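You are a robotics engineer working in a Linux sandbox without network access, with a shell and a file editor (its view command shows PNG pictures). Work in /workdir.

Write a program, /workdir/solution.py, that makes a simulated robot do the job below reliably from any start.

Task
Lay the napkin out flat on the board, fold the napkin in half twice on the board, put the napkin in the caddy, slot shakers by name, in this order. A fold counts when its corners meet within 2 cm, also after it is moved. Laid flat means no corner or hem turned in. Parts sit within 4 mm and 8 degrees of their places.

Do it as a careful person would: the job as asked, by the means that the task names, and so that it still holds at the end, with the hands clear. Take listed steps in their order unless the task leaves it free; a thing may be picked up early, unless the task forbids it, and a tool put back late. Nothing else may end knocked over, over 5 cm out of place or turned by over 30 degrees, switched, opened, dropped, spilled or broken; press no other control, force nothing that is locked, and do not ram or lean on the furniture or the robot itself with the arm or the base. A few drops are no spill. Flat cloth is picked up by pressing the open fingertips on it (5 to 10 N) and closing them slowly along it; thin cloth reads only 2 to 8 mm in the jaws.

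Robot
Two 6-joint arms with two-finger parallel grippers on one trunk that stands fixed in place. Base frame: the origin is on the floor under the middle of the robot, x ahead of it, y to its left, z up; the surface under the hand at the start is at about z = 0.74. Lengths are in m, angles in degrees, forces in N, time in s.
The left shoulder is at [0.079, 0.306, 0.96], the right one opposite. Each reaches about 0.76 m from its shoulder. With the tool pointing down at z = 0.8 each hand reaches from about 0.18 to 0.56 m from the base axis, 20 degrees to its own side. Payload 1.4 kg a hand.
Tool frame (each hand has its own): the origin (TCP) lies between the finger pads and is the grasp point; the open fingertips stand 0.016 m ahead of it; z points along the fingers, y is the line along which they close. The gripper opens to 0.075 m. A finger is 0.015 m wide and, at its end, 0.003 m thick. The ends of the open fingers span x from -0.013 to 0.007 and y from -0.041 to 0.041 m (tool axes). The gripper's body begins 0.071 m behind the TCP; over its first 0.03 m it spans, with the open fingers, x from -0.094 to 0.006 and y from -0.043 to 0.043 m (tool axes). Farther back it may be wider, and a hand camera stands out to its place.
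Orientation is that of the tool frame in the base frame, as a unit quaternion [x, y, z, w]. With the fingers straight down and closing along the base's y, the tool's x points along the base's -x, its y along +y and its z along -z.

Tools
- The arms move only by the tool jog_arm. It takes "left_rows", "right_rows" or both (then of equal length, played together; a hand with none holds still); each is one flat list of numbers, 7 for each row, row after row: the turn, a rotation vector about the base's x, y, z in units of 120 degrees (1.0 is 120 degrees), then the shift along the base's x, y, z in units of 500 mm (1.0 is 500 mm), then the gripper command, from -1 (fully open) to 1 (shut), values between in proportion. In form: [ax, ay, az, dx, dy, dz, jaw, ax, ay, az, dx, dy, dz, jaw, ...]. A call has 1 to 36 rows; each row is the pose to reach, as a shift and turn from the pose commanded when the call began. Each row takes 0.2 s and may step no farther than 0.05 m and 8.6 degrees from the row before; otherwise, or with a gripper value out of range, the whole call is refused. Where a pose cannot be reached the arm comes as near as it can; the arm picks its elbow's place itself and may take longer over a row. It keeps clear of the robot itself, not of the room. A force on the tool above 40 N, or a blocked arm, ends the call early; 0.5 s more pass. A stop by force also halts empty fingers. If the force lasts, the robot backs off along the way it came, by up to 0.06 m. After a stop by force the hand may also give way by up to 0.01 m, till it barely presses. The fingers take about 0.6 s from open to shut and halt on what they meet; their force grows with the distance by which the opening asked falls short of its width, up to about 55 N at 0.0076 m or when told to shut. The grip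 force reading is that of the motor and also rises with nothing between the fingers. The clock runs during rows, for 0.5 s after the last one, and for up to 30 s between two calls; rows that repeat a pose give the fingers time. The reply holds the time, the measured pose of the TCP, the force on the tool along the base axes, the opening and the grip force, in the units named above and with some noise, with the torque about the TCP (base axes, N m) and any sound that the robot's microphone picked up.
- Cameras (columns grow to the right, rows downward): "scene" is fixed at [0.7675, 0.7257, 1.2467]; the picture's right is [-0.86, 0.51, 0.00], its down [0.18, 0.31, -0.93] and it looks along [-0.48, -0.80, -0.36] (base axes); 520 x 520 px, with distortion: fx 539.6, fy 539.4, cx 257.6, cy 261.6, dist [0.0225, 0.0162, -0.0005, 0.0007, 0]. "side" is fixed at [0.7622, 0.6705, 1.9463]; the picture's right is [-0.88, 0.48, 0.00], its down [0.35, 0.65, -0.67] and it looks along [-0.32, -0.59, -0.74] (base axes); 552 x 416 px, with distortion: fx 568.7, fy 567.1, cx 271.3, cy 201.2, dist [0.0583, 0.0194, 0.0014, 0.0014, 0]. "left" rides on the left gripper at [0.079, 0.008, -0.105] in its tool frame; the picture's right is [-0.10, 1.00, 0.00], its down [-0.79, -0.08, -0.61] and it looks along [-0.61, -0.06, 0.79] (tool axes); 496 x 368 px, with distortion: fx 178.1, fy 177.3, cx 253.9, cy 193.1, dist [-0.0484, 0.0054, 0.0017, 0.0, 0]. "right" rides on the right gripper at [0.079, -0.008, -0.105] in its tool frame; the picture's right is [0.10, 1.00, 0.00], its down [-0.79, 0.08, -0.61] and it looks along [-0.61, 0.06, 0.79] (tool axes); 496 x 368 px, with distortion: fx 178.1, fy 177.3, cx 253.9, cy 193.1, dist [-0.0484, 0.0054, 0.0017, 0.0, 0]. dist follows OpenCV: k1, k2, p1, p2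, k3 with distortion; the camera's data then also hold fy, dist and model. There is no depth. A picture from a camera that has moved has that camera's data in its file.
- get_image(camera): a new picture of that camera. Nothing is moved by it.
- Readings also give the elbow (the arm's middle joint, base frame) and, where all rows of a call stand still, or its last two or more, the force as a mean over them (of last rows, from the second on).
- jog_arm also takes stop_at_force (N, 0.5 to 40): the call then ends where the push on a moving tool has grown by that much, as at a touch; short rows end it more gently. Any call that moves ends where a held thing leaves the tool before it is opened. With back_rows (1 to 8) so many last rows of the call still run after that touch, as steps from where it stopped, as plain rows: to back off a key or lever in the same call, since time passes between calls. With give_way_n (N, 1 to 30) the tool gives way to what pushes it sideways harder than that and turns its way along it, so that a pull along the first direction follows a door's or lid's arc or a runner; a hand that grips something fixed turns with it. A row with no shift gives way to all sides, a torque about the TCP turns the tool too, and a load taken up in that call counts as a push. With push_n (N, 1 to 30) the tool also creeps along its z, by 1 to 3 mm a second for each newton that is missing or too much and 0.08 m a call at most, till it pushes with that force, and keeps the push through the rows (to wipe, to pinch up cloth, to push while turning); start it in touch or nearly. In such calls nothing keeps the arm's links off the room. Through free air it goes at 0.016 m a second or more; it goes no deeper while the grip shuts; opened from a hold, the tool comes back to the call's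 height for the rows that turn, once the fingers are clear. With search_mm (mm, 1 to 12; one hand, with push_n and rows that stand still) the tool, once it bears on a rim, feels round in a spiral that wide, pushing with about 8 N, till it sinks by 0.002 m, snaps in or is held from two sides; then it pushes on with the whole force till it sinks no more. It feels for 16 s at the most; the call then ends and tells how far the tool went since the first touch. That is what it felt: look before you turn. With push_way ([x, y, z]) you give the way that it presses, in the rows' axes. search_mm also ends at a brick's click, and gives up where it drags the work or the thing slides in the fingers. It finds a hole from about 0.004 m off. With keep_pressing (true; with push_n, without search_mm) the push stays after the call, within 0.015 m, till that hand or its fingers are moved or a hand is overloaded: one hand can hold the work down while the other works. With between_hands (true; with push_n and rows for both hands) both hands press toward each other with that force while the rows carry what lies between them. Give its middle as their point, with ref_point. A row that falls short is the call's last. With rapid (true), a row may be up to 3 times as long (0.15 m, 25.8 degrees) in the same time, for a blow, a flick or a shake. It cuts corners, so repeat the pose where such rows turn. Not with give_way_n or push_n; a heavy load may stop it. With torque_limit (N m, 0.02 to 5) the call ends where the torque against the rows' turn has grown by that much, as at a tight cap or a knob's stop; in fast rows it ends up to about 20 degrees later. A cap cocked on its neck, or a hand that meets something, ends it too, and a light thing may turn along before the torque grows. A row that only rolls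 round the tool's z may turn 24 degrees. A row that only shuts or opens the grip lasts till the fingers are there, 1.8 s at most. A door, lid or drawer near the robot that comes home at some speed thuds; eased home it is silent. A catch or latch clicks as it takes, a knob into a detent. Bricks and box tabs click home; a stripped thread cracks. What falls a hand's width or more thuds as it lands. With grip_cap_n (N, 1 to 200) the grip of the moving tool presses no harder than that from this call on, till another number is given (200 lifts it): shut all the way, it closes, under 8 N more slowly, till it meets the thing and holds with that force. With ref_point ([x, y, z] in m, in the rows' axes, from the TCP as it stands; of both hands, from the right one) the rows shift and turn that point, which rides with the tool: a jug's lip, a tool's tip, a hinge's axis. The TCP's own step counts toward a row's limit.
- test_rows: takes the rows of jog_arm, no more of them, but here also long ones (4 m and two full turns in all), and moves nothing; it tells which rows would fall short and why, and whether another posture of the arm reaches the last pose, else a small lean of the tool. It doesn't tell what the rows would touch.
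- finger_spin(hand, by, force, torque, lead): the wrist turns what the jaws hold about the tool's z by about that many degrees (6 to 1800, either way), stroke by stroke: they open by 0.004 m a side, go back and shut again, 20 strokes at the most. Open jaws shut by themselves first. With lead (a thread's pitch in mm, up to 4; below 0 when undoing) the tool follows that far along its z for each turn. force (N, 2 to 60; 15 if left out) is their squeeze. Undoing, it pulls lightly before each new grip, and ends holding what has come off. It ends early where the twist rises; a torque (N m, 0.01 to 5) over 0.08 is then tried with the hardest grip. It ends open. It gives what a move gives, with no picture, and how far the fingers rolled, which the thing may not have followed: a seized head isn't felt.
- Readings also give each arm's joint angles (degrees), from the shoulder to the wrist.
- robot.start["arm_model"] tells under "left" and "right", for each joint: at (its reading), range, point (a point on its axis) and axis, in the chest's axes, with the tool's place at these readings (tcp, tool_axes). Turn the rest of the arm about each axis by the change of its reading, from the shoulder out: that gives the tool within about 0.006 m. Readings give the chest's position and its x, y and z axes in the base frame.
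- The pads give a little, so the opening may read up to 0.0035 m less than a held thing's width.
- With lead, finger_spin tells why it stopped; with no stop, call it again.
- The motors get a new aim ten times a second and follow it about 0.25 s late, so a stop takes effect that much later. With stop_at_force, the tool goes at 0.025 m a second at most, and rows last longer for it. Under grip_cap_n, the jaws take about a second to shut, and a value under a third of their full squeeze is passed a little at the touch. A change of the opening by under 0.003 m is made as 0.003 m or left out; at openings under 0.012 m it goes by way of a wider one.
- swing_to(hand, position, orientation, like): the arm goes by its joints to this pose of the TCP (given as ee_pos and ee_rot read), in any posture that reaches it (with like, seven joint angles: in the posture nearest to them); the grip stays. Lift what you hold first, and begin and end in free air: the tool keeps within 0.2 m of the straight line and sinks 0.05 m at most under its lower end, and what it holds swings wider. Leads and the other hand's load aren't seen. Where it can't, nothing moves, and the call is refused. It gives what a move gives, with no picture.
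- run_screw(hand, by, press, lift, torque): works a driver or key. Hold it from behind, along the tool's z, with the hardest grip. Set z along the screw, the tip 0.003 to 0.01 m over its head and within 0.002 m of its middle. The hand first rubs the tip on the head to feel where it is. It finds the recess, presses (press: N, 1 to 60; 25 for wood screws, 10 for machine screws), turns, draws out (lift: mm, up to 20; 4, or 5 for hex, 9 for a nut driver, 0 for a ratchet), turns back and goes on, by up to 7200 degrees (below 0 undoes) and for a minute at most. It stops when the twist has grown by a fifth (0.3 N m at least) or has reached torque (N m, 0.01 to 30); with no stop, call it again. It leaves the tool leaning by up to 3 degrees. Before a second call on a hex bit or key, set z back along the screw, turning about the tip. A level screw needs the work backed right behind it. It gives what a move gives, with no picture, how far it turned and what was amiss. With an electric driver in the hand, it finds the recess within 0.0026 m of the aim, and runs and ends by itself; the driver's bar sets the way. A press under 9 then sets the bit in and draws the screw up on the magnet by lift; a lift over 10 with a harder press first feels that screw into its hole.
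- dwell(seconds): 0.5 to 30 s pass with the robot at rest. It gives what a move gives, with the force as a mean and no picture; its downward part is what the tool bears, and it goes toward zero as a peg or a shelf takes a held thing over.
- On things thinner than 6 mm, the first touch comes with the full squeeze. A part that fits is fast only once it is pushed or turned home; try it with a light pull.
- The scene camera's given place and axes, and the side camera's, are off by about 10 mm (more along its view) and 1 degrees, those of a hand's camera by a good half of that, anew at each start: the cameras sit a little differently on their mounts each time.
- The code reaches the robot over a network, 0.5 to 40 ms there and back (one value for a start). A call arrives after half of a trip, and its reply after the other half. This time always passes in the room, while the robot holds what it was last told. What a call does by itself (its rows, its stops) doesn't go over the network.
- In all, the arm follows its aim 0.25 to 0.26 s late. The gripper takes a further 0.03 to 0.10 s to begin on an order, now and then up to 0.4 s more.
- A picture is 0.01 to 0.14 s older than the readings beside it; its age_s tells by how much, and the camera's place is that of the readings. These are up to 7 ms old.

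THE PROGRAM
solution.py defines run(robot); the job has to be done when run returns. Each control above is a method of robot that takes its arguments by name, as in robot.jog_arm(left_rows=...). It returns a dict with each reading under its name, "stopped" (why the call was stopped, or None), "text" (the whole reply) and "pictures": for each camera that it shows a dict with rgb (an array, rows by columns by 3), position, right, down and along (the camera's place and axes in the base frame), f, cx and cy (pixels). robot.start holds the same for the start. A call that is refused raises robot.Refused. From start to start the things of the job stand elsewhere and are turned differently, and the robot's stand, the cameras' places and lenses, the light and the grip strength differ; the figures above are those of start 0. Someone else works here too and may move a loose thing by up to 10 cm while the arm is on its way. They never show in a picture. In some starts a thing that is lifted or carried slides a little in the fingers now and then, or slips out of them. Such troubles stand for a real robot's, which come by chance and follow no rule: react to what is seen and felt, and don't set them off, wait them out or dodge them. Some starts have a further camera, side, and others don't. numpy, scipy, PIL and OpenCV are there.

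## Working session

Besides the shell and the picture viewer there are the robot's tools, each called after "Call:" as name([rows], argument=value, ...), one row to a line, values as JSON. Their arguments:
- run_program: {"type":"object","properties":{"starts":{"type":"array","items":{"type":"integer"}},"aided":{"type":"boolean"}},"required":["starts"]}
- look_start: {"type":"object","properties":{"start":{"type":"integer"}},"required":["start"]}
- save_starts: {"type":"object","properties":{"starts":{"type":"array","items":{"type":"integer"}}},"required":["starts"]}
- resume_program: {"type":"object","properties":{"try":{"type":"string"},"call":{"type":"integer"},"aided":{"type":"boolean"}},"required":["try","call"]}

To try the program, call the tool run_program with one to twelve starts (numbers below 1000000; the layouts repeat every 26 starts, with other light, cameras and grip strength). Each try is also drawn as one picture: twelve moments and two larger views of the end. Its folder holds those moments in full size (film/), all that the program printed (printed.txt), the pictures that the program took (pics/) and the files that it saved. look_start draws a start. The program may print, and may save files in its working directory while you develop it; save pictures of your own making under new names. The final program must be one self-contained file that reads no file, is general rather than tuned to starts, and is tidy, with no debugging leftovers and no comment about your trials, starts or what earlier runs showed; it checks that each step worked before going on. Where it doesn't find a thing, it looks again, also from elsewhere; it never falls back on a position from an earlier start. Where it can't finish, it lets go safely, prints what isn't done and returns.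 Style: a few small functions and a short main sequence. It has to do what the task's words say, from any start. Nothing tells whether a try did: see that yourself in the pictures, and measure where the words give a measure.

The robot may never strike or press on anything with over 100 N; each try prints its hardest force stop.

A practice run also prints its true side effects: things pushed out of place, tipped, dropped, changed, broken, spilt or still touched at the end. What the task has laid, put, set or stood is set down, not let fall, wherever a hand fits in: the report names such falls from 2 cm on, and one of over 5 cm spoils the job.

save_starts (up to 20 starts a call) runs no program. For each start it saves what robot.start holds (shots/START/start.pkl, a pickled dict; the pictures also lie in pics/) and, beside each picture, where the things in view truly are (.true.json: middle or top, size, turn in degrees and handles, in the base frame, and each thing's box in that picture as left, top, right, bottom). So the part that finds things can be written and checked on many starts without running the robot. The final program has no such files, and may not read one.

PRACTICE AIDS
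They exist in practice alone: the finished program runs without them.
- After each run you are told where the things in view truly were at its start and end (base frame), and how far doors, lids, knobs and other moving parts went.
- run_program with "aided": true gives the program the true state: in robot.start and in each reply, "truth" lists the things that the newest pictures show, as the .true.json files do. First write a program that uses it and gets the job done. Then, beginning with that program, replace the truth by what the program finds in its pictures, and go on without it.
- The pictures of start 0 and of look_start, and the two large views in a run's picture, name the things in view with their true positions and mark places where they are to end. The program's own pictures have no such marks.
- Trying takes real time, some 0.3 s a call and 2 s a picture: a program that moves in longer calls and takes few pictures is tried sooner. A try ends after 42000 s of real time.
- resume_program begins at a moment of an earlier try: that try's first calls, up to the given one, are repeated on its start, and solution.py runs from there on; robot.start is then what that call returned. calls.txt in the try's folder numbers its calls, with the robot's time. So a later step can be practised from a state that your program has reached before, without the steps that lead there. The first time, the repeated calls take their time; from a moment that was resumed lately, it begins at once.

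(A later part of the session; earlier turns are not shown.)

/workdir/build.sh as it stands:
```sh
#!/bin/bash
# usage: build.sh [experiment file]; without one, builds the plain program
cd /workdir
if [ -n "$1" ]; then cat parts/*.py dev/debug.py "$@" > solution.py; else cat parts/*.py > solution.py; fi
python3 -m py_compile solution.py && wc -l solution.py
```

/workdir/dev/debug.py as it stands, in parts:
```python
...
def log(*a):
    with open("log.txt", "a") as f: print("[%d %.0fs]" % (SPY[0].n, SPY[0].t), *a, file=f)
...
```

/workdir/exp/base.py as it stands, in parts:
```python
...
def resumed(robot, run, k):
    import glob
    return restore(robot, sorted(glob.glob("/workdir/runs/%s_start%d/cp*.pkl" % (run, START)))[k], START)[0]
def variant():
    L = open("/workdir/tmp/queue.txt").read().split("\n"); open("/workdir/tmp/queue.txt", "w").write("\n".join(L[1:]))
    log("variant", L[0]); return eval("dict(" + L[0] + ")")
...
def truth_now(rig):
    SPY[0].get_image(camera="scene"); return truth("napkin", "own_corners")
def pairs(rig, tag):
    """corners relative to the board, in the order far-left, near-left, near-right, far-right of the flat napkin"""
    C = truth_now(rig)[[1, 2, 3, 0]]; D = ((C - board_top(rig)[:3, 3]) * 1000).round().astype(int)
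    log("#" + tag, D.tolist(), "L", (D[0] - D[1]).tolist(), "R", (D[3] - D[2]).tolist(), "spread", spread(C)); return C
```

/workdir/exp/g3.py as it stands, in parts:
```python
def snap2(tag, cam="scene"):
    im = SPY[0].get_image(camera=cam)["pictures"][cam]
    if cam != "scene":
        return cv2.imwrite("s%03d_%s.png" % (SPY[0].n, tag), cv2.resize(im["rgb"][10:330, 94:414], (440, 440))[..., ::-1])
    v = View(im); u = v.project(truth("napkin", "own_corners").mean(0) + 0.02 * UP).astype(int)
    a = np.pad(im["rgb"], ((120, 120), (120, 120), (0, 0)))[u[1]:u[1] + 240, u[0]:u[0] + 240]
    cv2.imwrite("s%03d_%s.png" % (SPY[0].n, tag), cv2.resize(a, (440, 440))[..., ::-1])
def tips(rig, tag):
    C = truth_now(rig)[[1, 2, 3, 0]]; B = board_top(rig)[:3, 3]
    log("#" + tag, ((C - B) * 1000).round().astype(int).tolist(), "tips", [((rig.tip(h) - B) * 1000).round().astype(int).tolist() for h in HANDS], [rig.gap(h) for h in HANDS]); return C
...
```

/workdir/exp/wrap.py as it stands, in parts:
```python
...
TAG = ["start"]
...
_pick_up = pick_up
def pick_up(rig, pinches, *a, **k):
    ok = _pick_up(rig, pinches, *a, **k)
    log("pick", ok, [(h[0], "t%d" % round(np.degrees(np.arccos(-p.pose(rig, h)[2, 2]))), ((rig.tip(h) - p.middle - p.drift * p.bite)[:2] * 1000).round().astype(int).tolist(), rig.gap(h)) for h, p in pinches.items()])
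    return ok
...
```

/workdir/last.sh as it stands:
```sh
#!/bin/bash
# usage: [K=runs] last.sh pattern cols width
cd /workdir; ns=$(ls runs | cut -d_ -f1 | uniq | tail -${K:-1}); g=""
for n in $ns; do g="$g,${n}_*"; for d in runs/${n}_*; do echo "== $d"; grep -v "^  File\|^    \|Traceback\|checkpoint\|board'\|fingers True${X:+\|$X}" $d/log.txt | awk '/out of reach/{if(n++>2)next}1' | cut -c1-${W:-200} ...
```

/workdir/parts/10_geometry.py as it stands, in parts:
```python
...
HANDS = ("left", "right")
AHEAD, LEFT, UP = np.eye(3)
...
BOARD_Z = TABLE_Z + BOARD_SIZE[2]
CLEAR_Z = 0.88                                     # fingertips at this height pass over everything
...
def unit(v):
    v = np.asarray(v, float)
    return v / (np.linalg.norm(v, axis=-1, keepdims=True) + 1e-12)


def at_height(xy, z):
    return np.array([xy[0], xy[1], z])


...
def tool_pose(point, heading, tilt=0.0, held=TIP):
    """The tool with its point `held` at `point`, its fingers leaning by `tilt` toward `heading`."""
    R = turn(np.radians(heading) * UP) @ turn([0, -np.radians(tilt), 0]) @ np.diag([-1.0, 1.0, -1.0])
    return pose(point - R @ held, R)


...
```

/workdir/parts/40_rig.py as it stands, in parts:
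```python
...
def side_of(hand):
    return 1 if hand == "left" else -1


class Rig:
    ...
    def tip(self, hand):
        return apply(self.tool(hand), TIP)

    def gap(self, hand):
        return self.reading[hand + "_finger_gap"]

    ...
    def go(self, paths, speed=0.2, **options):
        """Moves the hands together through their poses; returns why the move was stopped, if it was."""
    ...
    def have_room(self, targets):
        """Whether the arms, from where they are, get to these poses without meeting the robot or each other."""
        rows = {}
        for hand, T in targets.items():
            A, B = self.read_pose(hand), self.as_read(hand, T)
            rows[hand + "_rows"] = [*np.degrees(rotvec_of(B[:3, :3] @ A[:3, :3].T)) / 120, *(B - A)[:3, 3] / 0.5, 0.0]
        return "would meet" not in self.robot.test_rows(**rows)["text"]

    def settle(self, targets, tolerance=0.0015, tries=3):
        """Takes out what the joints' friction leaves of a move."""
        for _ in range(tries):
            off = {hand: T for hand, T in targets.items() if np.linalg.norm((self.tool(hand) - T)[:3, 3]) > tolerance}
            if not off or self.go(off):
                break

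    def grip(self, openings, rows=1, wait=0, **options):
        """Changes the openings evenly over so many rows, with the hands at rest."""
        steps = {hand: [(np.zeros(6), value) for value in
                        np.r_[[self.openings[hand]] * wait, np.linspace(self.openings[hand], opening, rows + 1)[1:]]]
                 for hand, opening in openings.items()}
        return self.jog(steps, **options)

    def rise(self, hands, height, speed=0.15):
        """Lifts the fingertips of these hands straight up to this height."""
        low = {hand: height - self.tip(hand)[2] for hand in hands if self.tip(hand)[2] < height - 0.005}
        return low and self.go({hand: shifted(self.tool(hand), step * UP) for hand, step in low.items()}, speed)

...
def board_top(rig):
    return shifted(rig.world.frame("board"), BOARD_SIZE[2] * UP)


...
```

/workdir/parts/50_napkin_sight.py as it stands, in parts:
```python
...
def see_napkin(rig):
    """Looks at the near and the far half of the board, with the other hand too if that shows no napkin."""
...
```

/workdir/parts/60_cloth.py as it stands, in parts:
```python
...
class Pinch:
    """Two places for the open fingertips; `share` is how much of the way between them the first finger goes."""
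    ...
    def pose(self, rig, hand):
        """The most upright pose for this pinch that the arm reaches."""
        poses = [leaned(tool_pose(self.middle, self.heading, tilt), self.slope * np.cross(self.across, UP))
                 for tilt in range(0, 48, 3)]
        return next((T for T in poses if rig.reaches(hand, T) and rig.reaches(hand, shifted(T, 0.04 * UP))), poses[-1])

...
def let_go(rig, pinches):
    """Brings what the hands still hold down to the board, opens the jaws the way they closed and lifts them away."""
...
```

Call:
resume_program(try="065_start11", call=113, aided=true)

```text
start 11: the program ran to its end; ended at 199 s after 39 calls; force stops 0; side effects: none; picture: runs/086_start11/film.png
truly, at the start (base frame, m): napkin middle [0.53, -0.154, 0.775], its own corners [[0.679, -0.209, 0.777], [0.632, -0.024, 0.763], [0.412, -0.16, 0.763], [0.441, -0.286, 0.763]], 44% lying open; board top [0.504, -0.099, 0.762], turned -93.0 degrees; caddy top [0.453, -0.47, 0.746], turned -90.0 degrees; cheese shaker middle [0.649, 0.159, 0.778], turned -107.0 degrees; chili shaker middle [0.396, 0.263, 0.788], turned -92.0 degrees; basil shaker middle [0.622, 0.279, 0.778], turned 14.0 degrees; garlic shaker middle [0.418, 0.155, 0.788], turned 117.0 degrees; fennel shaker middle [0.547, 0.232, 0.788], turned -118.0 degrees; board middle [0.504, -0.099, 0.751], turned -93.0 degrees; shaker stand middle [0.462, 0.216, 0.753], turned -88.0 degrees; caddy middle [0.489, -0.47, 0.755], turned -90.0 degrees
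truly, at the end (base frame, m): napkin middle [0.456, -0.077, 0.766], its own corners [[0.39, -0.241, 0.763], [0.388, 0.078, 0.763], [0.426, 0.076, 0.767], [0.42, -0.236, 0.765]], 50% lying open; board top [0.504, -0.099, 0.762], turned -93.0 degrees; caddy top [0.453, -0.47, 0.746], turned -90.0 degrees; cheese shaker middle [0.649, 0.159, 0.778], turned -107.0 degrees; chili shaker middle [0.396, 0.263, 0.788], turned -92.0 degrees; basil shaker middle [0.622, 0.279, 0.778], turned 14.0 degrees; garlic shaker middle [0.418, 0.155, 0.788], turned 117.0 degrees; fennel shaker middle [0.547, 0.232, 0.788], turned -118.0 degrees; board middle [0.504, -0.099, 0.751], turned -93.0 degrees; shaker stand middle [0.462, 0.216, 0.753], turned -88.0 degrees; caddy middle [0.489, -0.47, 0.755], turned -90.0 degrees
```

```bash
cd /workdir; K=2 X='@\|None' ./last.sh 's*' 7 260
```

```text
== runs/085_start14
[0 0s] variant run="082",k=1,tilt=20,play=0.09
[5 286s] #before [[-119, 6, 2], [-120, 7, 1], [182, -5, 1], [186, 5, 1]] L [1, -1, 1] R [4, 10, 0] spread 306
[15 301s] pick True [('l', 't20', [-5, 1], 0.0027), ('r', 't20', [-6, -2], 0.0037)]
[16 301s] #picked [[-76, 0, 20], [-76, 0, 10], [182, -5, 1], [186, 5, 1]] tips [[-77, -9, 14], [-85, -140, 3]] [0.0027, 0.0037]
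[19 305s] #hang [[-114, -19, 297], [-114, -20, 287], [-112, -47, 1], [-114, -13, 5]] tips [[-118, -26, 292], [-117, -157, 295]] [0.0027, 0.0037]
[22 309s] #half [[47, -14, 132], [48, -15, 122], [-126, -39, 1], [-103, -14, 1]] tips [[46, -22, 127], [50, -157, 124]] [0.0027, 0.0037]
[25 310s] #low [[-16, -13, 63], [-16, -13, 53], [-126, -39, 1], [-103, -14, 1]] tips [[-17, -21, 57], [-20, -156, 56]] [0.0027, 0.0037]
[31 315s] #placed [[-69, -32, 14], [-69, -32, 4], [-127, -39, 1], [-102, -13, 1]] tips [[-70, -40, 8], [-69, -173, 9]] [0.0027, 0.0037]
[40 325s] #after [[-103, -24, 6], [-103, -24, 4], [-171, -41, 1], [-115, -10, 1]] L [0, 0, 2] R [56, 31, 0] spread 70
== runs/086_start11
[0 0s] variant run="065",k=-1,play=0.02,free=(0,3)
[5 161s] #before [[153, 169, 1], [-160, 191, 1], [-174, -126, 1], [142, -147, 1]] L [313, -22, 0] R [316, -21, 0] spread 453
[15 176s] pick True [('l', 't2', [-2, 1], 0.0024), ('r', 't2', [-6, -2], 0.0072)]
[16 176s] #picked [[151, 169, 1], [-112, 185, 6], [-136, -124, 6], [139, -149, 1]] tips [[-112, 175, 3], [-132, -115, 9]] [0.0024, 0.0072]
[19 180s] #hang [[-110, 161, 15], [-116, 174, 289], [-116, -136, 289], [-136, -138, 6]] tips [[-118, 162, 290], [-116, -125, 292]] [0.0024, 0.0074]
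[22 183s] #half [[-112, 179, 1], [43, 178, 125], [44, -132, 125], [-106, -140, 1]] tips [[44, 167, 126], [46, -123, 129]] [0.0024, 0.0072]
[25 185s] #low [[-112, 179, 1], [-13, 176, 65], [-20, -137, 52], [-107, -140, 1]] tips [[-14, 166, 64], [-17, -126, 56]] [0.0024, 0.0072]
[31 189s] #placed [[-112, 179, 1], [-66, 175, 13], [-64, -137, 6], [-107, -140, 1]] tips [[-67, 166, 10], [-61, -127, 9]] [0.0024, 0.0072]
[39 199s] #after [[-115, 178, 1], [-77, 176, 5], [-85, -136, 3], [-115, -141, 1]] L [-38, 2, -4] R [-30, -5, -2] spread 319
```

View /workdir/tmp/m.png

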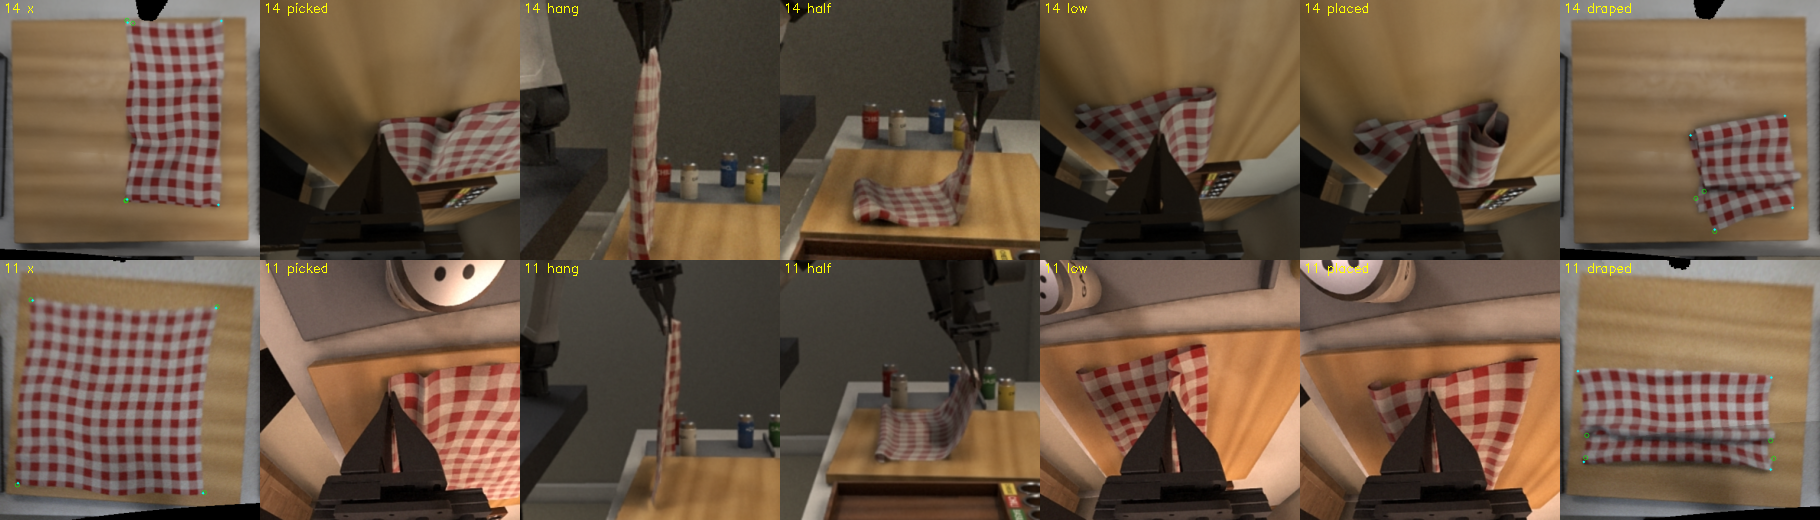

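```bash
cd /workdir; cat > exp/g4.py <<'EOF'
def trial(rig, v, d):
    C = truth_now(rig)[[1, 2, 3, 0]]; ends = {"left": at_height(C[1], BOARD_Z), "right": at_height(C[2], BOARD_Z)}
    along = unit(ends["left"] - ends["right"]); back = -np.cross(along, UP); pinches, outs = {}, {}
    for hand, corner in ends.items():
        s = side_of(hand)
        if v["way"] == "diag": out, hem, facing = unit(back + s * along), corner, -45 * s
        else: out, hem, facing = back, corner - v.get("inset", 0.008) * s * along, -90 * s
        outs[hand] = out
        pinches[hand] = Pinch(hem - d * out + v.get("slope", 0) * UP, hem + 0.01 * out, facing, share=0)
    def rel(tag, T):
        C = truth_now(rig)[[1, 2, 3, 0]]
        return [tag] + [[int(1000 * x) for x in ((c - T[h]) @ outs[h], (c - T[h]) @ np.cross(UP, outs[h]), (c - T[h])[2])] for h, c in zip(HANDS, C[1:3])]
    _pick_up(rig, pinches); rig.rise(HANDS, BOARD_Z + 0.05, 0.08)
    a = rel("held", {h: rig.tip(h) for h in HANDS}); gaps = [rig.gap(h) for h in HANDS]; snap2("d%d" % (d * 1000), "left")
    rig.go({h: tool_pose(ends[h] - d * outs[h] + 0.01 * UP, pinches[h].heading) for h in HANDS}, 0.06); T = {h: rig.tip(h) for h in HANDS}
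    let_go(rig, pinches); log("d", d, gaps, a, rel("after", T))
def experiment(robot):
    v = variant(); rig = resumed(robot, v["run"], v["k"]); TAG[0] = "x"
    for d in v["ds"]: trial(rig, v, d)
EOF
printf 'run="065",k=-1,way="diag",ds=(0.012,0.018,0.024,0.03,0.036,0.042)\nrun="065",k=-1,way="perp",ds=(0.012,0.018,0.024,0.03,0.036,0.042)\n' > tmp/queue.txt; ./build.sh exp/base.py exp/wrap.py exp/g3.py exp/g4.py
```

```text
1128 solution.py
```

Call:
resume_program(try="065_start11", call=113, aided=true)

```text
start 11: the program ran to its end; ended at 263 s after 101 calls; force stops 0; side effects: none; picture: runs/087_start11/film.png
truly, at the start (base frame, m): napkin middle [0.53, -0.154, 0.775], its own corners [[0.679, -0.209, 0.777], [0.632, -0.024, 0.763], [0.412, -0.16, 0.763], [0.441, -0.286, 0.763]], 44% lying open; board top [0.504, -0.099, 0.762], turned -93.0 degrees; caddy top [0.453, -0.47, 0.746], turned -90.0 degrees; cheese shaker middle [0.649, 0.159, 0.778], turned -107.0 degrees; chili shaker middle [0.396, 0.263, 0.788], turned -92.0 degrees; basil shaker middle [0.622, 0.279, 0.778], turned 14.0 degrees; garlic shaker middle [0.418, 0.155, 0.788], turned 117.0 degrees; fennel shaker middle [0.547, 0.232, 0.788], turned -118.0 degrees; board middle [0.504, -0.099, 0.751], turned -93.0 degrees; shaker stand middle [0.462, 0.216, 0.753], turned -88.0 degrees; caddy middle [0.489, -0.47, 0.755], turned -90.0 degrees
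truly, at the end (base frame, m): napkin middle [0.466, -0.083, 0.763], its own corners [[0.627, -0.252, 0.763], [0.629, 0.064, 0.763], [0.334, 0.065, 0.763], [0.342, -0.213, 0.771]], 95% lying open; board top [0.504, -0.099, 0.762], turned -93.0 degrees; caddy top [0.453, -0.47, 0.746], turned -90.0 degrees; cheese shaker middle [0.649, 0.159, 0.778], turned -107.0 degrees; chili shaker middle [0.396, 0.263, 0.788], turned -92.0 degrees; basil shaker middle [0.622, 0.279, 0.778], turned 14.0 degrees; garlic shaker middle [0.418, 0.155, 0.788], turned 117.0 degrees; fennel shaker middle [0.547, 0.232, 0.788], turned -118.0 degrees; board middle [0.504, -0.099, 0.751], turned -93.0 degrees; shaker stand middle [0.462, 0.216, 0.753], turned -88.0 degrees; caddy middle [0.489, -0.47, 0.755], turned -90.0 degrees
```

Call:
resume_program(try="065_start11", call=113, aided=true)

```text
start 11: the program ran to its end; ended at 259 s after 101 calls; force stops 0; side effects: none; picture: runs/088_start11/film.png
truly, at the start (base frame, m): napkin middle [0.53, -0.154, 0.775], its own corners [[0.679, -0.209, 0.777], [0.632, -0.024, 0.763], [0.412, -0.16, 0.763], [0.441, -0.286, 0.763]], 44% lying open; board top [0.504, -0.099, 0.762], turned -93.0 degrees; caddy top [0.453, -0.47, 0.746], turned -90.0 degrees; cheese shaker middle [0.649, 0.159, 0.778], turned -107.0 degrees; chili shaker middle [0.396, 0.263, 0.788], turned -92.0 degrees; basil shaker middle [0.622, 0.279, 0.778], turned 14.0 degrees; garlic shaker middle [0.418, 0.155, 0.788], turned 117.0 degrees; fennel shaker middle [0.547, 0.232, 0.788], turned -118.0 degrees; board middle [0.504, -0.099, 0.751], turned -93.0 degrees; shaker stand middle [0.462, 0.216, 0.753], turned -88.0 degrees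; caddy middle [0.489, -0.47, 0.755], turned -90.0 degrees
truly, at the end (base frame, m): napkin middle [0.482, -0.081, 0.766], its own corners [[0.612, -0.267, 0.763], [0.643, 0.052, 0.763], [0.377, 0.092, 0.763], [0.431, -0.214, 0.769]], 77% lying open; board top [0.504, -0.099, 0.762], turned -93.0 degrees; caddy top [0.453, -0.47, 0.746], turned -90.0 degrees; cheese shaker middle [0.649, 0.159, 0.778], turned -107.0 degrees; chili shaker middle [0.396, 0.263, 0.788], turned -92.0 degrees; basil shaker middle [0.622, 0.279, 0.778], turned 14.0 degrees; garlic shaker middle [0.418, 0.155, 0.788], turned 117.0 degrees; fennel shaker middle [0.547, 0.232, 0.788], turned -118.0 degrees; board middle [0.504, -0.099, 0.751], turned -93.0 degrees; shaker stand middle [0.462, 0.216, 0.753], turned -88.0 degrees; caddy middle [0.489, -0.47, 0.755], turned -90.0 degrees
```

```bash
cd /workdir; K=2 X='@\|None' ./last.sh 's*' 6 260
```

```text
== runs/087_start11
[0 0s] variant run="065",k=-1,way="diag",ds=(0.012,0.018,0.024,0.03,0.036,0.042)
[17 177s] d 0.012 [0.0, 0.0017] ['held', [3, 4, -49], [0, 0, 0]] ['after', [13, 10, -16], [15, 1, -5]]
[32 191s] d 0.018 [0.0, 0.0019] ['held', [11, 7, -50], [0, 1, 7]] ['after', [17, 13, -14], [27, 5, -7]]
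[50 208s] d 0.024 [0.0017, 0.0022] ['held', [-2, -1, -1], [0, 0, 2]] ['after', [23, 4, -15], [19, -1, -8]]
[68 230s] d 0.03 [0.0017, 0.0019] ['held', [-3, -2, 12], [0, 3, 4]] ['after', [40, -1, -14], [31, -6, -11]]
[86 247s] d 0.036 [0.0019, 0.0026] ['held', [-3, -2, 15], [0, -1, 4]] ['after', [40, -1, -16], [30, -8, -7]]
[101 263s] d 0.042 [0.0024, 0.0029] ['held', [-3, 0, 0], [0, 1, 5]] ['after', [34, 2, -14], [38, 0, -6]]
== runs/088_start11
[0 0s] variant run="065",k=-1,way="perp",ds=(0.012,0.018,0.024,0.03,0.036,0.042)
[10 171s] STOPPED stopped in row 3 (right hand): the held thing left the tool; the commanded pose is now the measured one
[17 178s] d 0.012 [0.0, 0.0] ['held', [6, 1, -44], [10, 6, -46]] ['after', [20, 0, -16], [19, 2, -13]]
[28 188s] STOPPED stopped in row 3 (right hand): the held thing left the tool; the commanded pose is now the measured one
[35 194s] d 0.018 [0.0012, 0.0] ['held', [2, -5, -9], [16, -4, -45]] ['after', [10, -9, -13], [24, -10, -14]]
[53 211s] d 0.024 [0.0019, 0.0022] ['held', [0, -5, 7], [-1, 8, -3]] ['after', [28, -2, -8], [18, 8, -13]]
[68 226s] d 0.03 [0.0017, 0.0017] ['held', [0, -3, 7], [-1, 5, -4]] ['after', [31, 0, -6], [17, 4, -14]]
[83 241s] d 0.036 [0.0019, 0.0022] ['held', [0, -9, 12], [-7, 4, -20]] ['after', [28, -6, -17], [-6, 3, -13]]
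[101 258s] d 0.042 [0.0024, 0.0019] ['held', [1, -2, 6], [-6, 3, -46]] ['after', [31, -7, -17], [10, 1, -9]]
```

View /workdir/tmp/m.png

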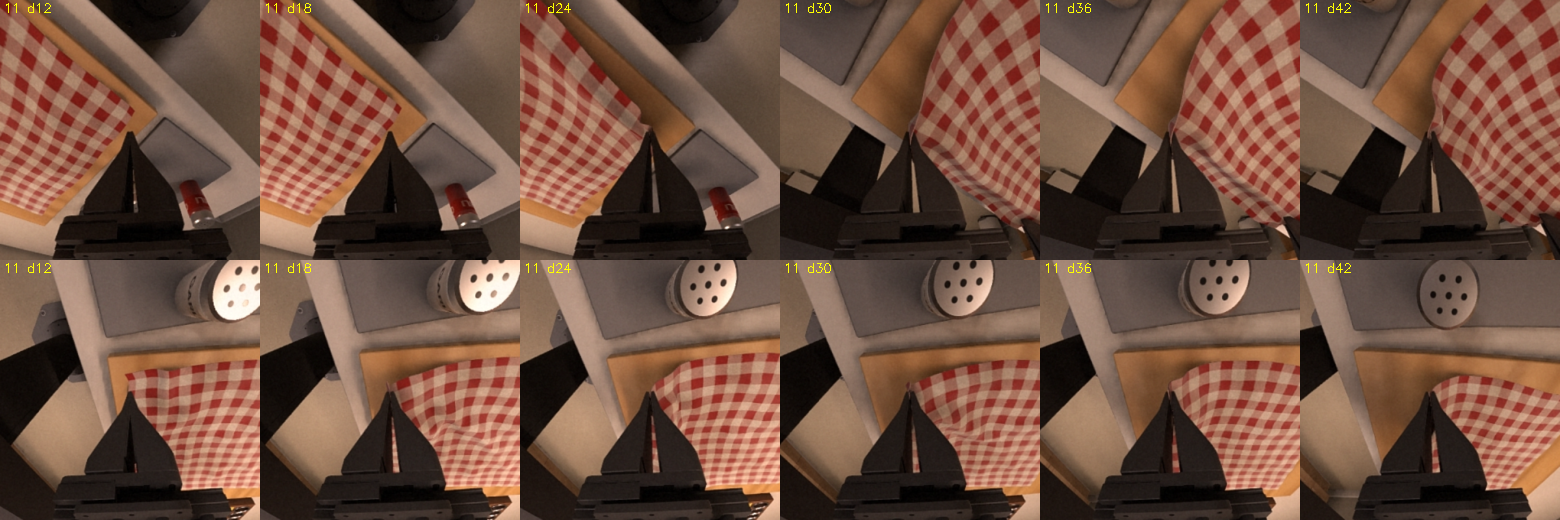

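```bash
cd /workdir; cat > exp/g5.py <<'EOF'
def flip(rig, n, v, free):
    ends = {"left": n.corners[1], "right": n.corners[2]}
    along = unit(ends["left"] - ends["right"]); back = -np.cross(along, UP); d = v.get("d", 0.027)
    pinches = {}; tilts = dict(zip(HANDS, v.get("tilts", (0, 0)))); heads = dict(zip(HANDS, v.get("heads", (45, -45))))
    for hand, corner in ends.items():
        out = unit(back + side_of(hand) * along)
        if abs(heads[hand]) == 90: out, corner, dd = back, corner - 0.012 * side_of(hand) * along, 0.033
        else: dd = d
        pinches[hand] = p = Pinch(corner - dd * out, corner + 0.01 * out, heads[hand], share=0)
        if tilts[hand]: p.pose = lambda rig, hand, p=p: tool_pose(p.middle, p.heading, tilts[hand])
    log("room", rig.have_room({h: p.pose(rig, h) for h, p in pinches.items()}))
    if pick_up(rig, pinches):
        tips(rig, "picked")
        B = board_top(rig)[:3, 3]; xc = max(B[0] - 0.16, 0.28); y0 = np.clip(0, B[1] - v["play"], B[1] + v["play"])
        w = np.linalg.norm(rig.tip("left") - rig.tip("right")); yaw = v.get("yaw", 0)
        def at(x, z, s): return {h: tool_pose([x, y0 + side_of(h) * w / 2, BOARD_Z + z], pinches[h].heading + s * yaw * side_of(h), tilts[h]) for h in HANDS}
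        def path(pts, speed=0.1): return rig.go({h: [at(*p)[h] for p in pts] for h in HANDS}, speed)
        log(path([(xc - 0.04, 0.14, 0.3), (xc + 0.02, 0.135, 0.5), (xc + 0.10, 0.06, 1)])); C = tips(rig, "low"); snap2("low")
        if free:
            goal = {"left": C[free[0]], "right": C[free[1]]}; a = unit((goal["left"] - goal["right"]) * [1, 1, 0])
            goal = {h: goal[h] - d * unit(side_of(h) * a + np.cross(a, UP)) for h in HANDS}
        else:
            g = C[2:].mean(0) - d * unit(AHEAD + LEFT); goal = {"left": g, "right": g - w * LEFT}
        T = {h: tool_pose(at_height(goal[h], BOARD_Z + v.get("h", 0.012)), pinches[h].heading + yaw * side_of(h), tilts[h]) for h in HANDS}
        log(rig.go(T, 0.06)); rig.settle(T); tips(rig, "placed"); snap2("placed", "left")
        rig.grip(dict.fromkeys(HANDS, v.get("open", 0.03)), rows=4); tips(rig, "opened"); snap2("opened", "left")
        rig.rise(HANDS, CLEAR_Z, 0.1)
    else: let_go(rig, pinches)
def experiment(robot):
    v = variant(); rig = resumed(robot, v["run"], v["k"]); TAG[0] = "x"
    n = see_napkin(rig); pairs(rig, "before"); TAG[0] = "flipped"
    flip(rig, n, v, v.get("free")); see_napkin(rig); pairs(rig, "after")
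EOF
printf 'run="065",k=-1,play=0.02,free=(0,3)\nrun="065",k=-1,play=0.02,free=(0,3),yaw=-90\nrun="082",k=1,play=0.09,heads=(45,90),tilts=(-15,30)\n' > tmp/queue.txt; ./build.sh exp/base.py exp/wrap.py exp/g3.py exp/g5.py
```

```text
1141 solution.py
```

Call:
resume_program(try="065_start11", call=113, aided=true)

```text
start 11: the program ran to its end; ended at 193 s after 34 calls; force stops 0; side effects: none; picture: runs/089_start11/film.png
truly, at the start (base frame, m): napkin middle [0.53, -0.154, 0.775], its own corners [[0.679, -0.209, 0.777], [0.632, -0.024, 0.763], [0.412, -0.16, 0.763], [0.441, -0.286, 0.763]], 44% lying open; board top [0.504, -0.099, 0.762], turned -93.0 degrees; caddy top [0.453, -0.47, 0.746], turned -90.0 degrees; cheese shaker middle [0.649, 0.159, 0.778], turned -107.0 degrees; chili shaker middle [0.396, 0.263, 0.788], turned -92.0 degrees; basil shaker middle [0.622, 0.279, 0.778], turned 14.0 degrees; garlic shaker middle [0.418, 0.155, 0.788], turned 117.0 degrees; fennel shaker middle [0.547, 0.232, 0.788], turned -118.0 degrees; board middle [0.504, -0.099, 0.751], turned -93.0 degrees; shaker stand middle [0.462, 0.216, 0.753], turned -88.0 degrees; caddy middle [0.489, -0.47, 0.755], turned -90.0 degrees
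truly, at the end (base frame, m): napkin middle [0.477, -0.096, 0.765], its own corners [[0.552, -0.259, 0.763], [0.543, 0.057, 0.763], [0.509, 0.045, 0.77], [0.511, -0.243, 0.765]], 45% lying open; board top [0.504, -0.099, 0.762], turned -93.0 degrees; caddy top [0.453, -0.47, 0.746], turned -90.0 degrees; cheese shaker middle [0.649, 0.159, 0.778], turned -107.0 degrees; chili shaker middle [0.396, 0.263, 0.788], turned -92.0 degrees; basil shaker middle [0.622, 0.279, 0.778], turned 14.0 degrees; garlic shaker middle [0.418, 0.155, 0.788], turned 117.0 degrees; fennel shaker middle [0.547, 0.232, 0.788], turned -118.0 degrees; board middle [0.504, -0.099, 0.751], turned -93.0 degrees; shaker stand middle [0.462, 0.216, 0.753], turned -88.0 degrees; caddy middle [0.489, -0.47, 0.755], turned -90.0 degrees
```

Call:
resume_program(try="065_start11", call=113, aided=true)

```text
start 11: the program ran to its end; ended at 197 s after 34 calls; force stops 0; side effects: none; picture: runs/090_start11/film.png
truly, at the start (base frame, m): napkin middle [0.53, -0.154, 0.775], its own corners [[0.679, -0.209, 0.777], [0.632, -0.024, 0.763], [0.412, -0.16, 0.763], [0.441, -0.286, 0.763]], 44% lying open; board top [0.504, -0.099, 0.762], turned -93.0 degrees; caddy top [0.453, -0.47, 0.746], turned -90.0 degrees; cheese shaker middle [0.649, 0.159, 0.778], turned -107.0 degrees; chili shaker middle [0.396, 0.263, 0.788], turned -92.0 degrees; basil shaker middle [0.622, 0.279, 0.778], turned 14.0 degrees; garlic shaker middle [0.418, 0.155, 0.788], turned 117.0 degrees; fennel shaker middle [0.547, 0.232, 0.788], turned -118.0 degrees; board middle [0.504, -0.099, 0.751], turned -93.0 degrees; shaker stand middle [0.462, 0.216, 0.753], turned -88.0 degrees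; caddy middle [0.489, -0.47, 0.755], turned -90.0 degrees
truly, at the end (base frame, m): napkin middle [0.489, -0.095, 0.767], its own corners [[0.575, -0.246, 0.763], [0.554, 0.06, 0.763], [0.544, 0.044, 0.773], [0.53, -0.238, 0.764]], 43% lying open; board top [0.504, -0.099, 0.762], turned -93.0 degrees; caddy top [0.453, -0.47, 0.746], turned -90.0 degrees; cheese shaker middle [0.649, 0.159, 0.778], turned -107.0 degrees; chili shaker middle [0.396, 0.263, 0.788], turned -92.0 degrees; basil shaker middle [0.622, 0.279, 0.778], turned 14.0 degrees; garlic shaker middle [0.418, 0.155, 0.788], turned 117.0 degrees; fennel shaker middle [0.547, 0.232, 0.788], turned -118.0 degrees; board middle [0.504, -0.099, 0.751], turned -93.0 degrees; shaker stand middle [0.462, 0.216, 0.753], turned -88.0 degrees; caddy middle [0.489, -0.47, 0.755], turned -90.0 degrees
```

Call:
resume_program(try="082_start14", call=217, aided=true)

```text
start 14: the program ran to its end; ended at 326 s after 36 calls; force stops 0; side effects: none; picture: runs/091_start14/film.png
truly, at the start (base frame, m): napkin middle [0.396, 0.222, 0.775], its own corners [[0.543, 0.162, 0.776], [0.494, 0.35, 0.763], [0.271, 0.222, 0.763], [0.297, 0.1, 0.763]], 44% lying open; board top [0.402, 0.197, 0.762], turned -89.0 degrees; caddy top [0.353, -0.17, 0.746], turned -90.0 degrees; cheese shaker middle [0.458, 0.458, 0.788], turned -66.0 degrees; chili shaker middle [0.266, 0.518, 0.788], turned 17.0 degrees; basil shaker middle [0.473, 0.543, 0.788], turned -91.0 degrees; garlic shaker middle [0.326, 0.467, 0.788], turned -91.0 degrees; fennel shaker middle [0.408, 0.574, 0.788], turned -41.0 degrees; caddy middle [0.389, -0.17, 0.755], turned -90.0 degrees; board middle [0.402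, 0.197, 0.751], turned -89.0 degrees; shaker stand middle [0.397, 0.505, 0.753], turned -91.0 degrees
truly, at the end (base frame, m): napkin middle [0.397, 0.103, 0.768], its own corners [[0.48, 0.182, 0.763], [0.443, 0.165, 0.766], [0.337, 0.06, 0.777], [0.472, 0.173, 0.763]], 24% lying open; board top [0.402, 0.197, 0.762], turned -89.0 degrees; caddy top [0.353, -0.17, 0.746], turned -90.0 degrees; cheese shaker middle [0.458, 0.458, 0.788], turned -66.0 degrees; chili shaker middle [0.266, 0.518, 0.788], turned 17.0 degrees; basil shaker middle [0.473, 0.543, 0.788], turned -91.0 degrees; garlic shaker middle [0.326, 0.467, 0.788], turned -91.0 degrees; fennel shaker middle [0.408, 0.574, 0.788], turned -41.0 degrees; board middle [0.402, 0.197, 0.751], turned -89.0 degrees; shaker stand middle [0.397, 0.505, 0.753], turned -91.0 degrees; caddy middle [0.389, -0.17, 0.755], turned -90.0 degrees
```

```bash
cd /workdir; K=3 X='@\|None' ./last.sh 's*' 5 300
```

```text
== runs/089_start11
[0 0s] variant run="065",k=-1,play=0.02,free=(0,3)
[5 161s] #before [[154, 168, 1], [-160, 192, 1], [-174, -125, 1], [142, -147, 1]] L [314, -24, 0] R [316, -22, 0] spread 453
[6 161s] room True
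[16 174s] pick True [('l', 't0', [-4, -1], 0.0014), ('r', 't0', [0, -1], 0.0017)]
[17 174s] #picked [[152, 168, 1], [-141, 167, 3], [-152, -106, 9], [138, -147, 1]] tips [[-142, 171, 3], [-154, -104, 9]] [0.0014, 0.0017]
[19 179s] #low [[34, 158, 1], [-59, 149, 63], [-57, -115, 64], [31, -154, 1]] tips [[-60, 154, 65], [-59, -115, 64]] [0.0014, 0.0017]
[23 182s] #placed [[40, 157, 1], [18, 133, 9], [14, -136, 10], [47, -161, 1]] tips [[17, 138, 12], [13, -136, 12]] [0.0014, 0.0017]
[26 184s] #opened [[41, 156, 1], [7, 119, 15], [5, -144, 3], [46, -161, 1]] tips [[17, 138, 10], [13, -134, 13]] [0.03, 0.0305]
[34 192s] #after [[41, 156, 1], [7, 144, 8], [5, -144, 3], [46, -161, 1]] L [34, 12, -7] R [41, -17, -2] spread 316
== runs/090_start11
[0 0s] variant run="065",k=-1,play=0.02,free=(0,3),yaw=-90
[5 161s] #before [[154, 169, 1], [-160, 191, 1], [-174, -125, 1], [142, -147, 1]] L [314, -22, 0] R [316, -22, 0] spread 453
[6 161s] room True
[15 173s] pick True [('l', 't0', [-2, -2], 0.0017), ('r', 't0', [-2, -1], 0.0017)]
[16 173s] #picked [[149, 168, 1], [-140, 167, 3], [-152, -106, 9], [137, -147, 1]] tips [[-141, 170, 4], [-156, -104, 9]] [0.0017, 0.0017]
[18 178s] #low [[46, 162, 1], [-55, 148, 64], [-54, -119, 63], [47, -151, 1]] tips [[-59, 151, 65], [-58, -119, 65]] [0.0017, 0.0017]
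[24 182s] #placed [[54, 158, 1], [28, 139, 7], [31, -128, 8], [69, -148, 1]] tips [[26, 142, 10], [28, -131, 11]] [0.0017, 0.0017]
[27 189s] #opened [[51, 157, 1], [23, 141, 12], [22, -139, 3], [69, -148, 1]] tips [[24, 145, 7], [29, -135, 15]] [0.0302, 0.0302]
[34 197s] #after [[52, 158, 1], [42, 143, 11], [24, -139, 2], [69, -148, 1]] L [10, 15, -10] R [45, -9, -1] spread 306
== runs/091_start14
[0 0s] variant run="082",k=1,play=0.09,heads=(45,90),tilts=(-15,30)
[5 286s] #before [[-119, 6, 2], [-120, 7, 1], [182, -4, 1], [186, 6, 1]] L [1, -1, 1] R [4, 10, 0] spread 306
[6 286s] room True
[16 301s] pick True [('l', 't15', [-5, -1], 0.0017), ('r', 't30', [-1, 9], 0.0027)]
[17 301s] #picked [[-103, -17, 9], [-126, -9, 2], [183, -5, 1], [186, 5, 1]] tips [[-104, -17, 10], [-94, -130, 4]] [0.0017, 0.0027]
[19 305s] #low [[-16, -39, 60], [-108, -151, 1], [62, -21, 1], [67, -11, 1]] tips [[-18, -37, 62], [-22, -154, 59]] [0.0017, 0.0027]
[25 309s] #placed [[47, -36, 10], [-65, -138, 15], [68, -21, 1], [75, -12, 1]] tips [[46, -35, 12], [44, -151, 12]] [0.0017, 0.0027]
[28 316s] #opened [[42, -31, 4], [-66, -137, 15], [70, -25, 0], [78, -16, 2]] tips [[46, -32, 10], [42, -156, 8]] [0.0303, 0.0303]
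[36 326s] #after [[41, -32, 4], [-66, -137, 15], [70, -24, 1], [78, -15, 1]] L [107, 105, -11] R [8, 9, 0] spread 188
```

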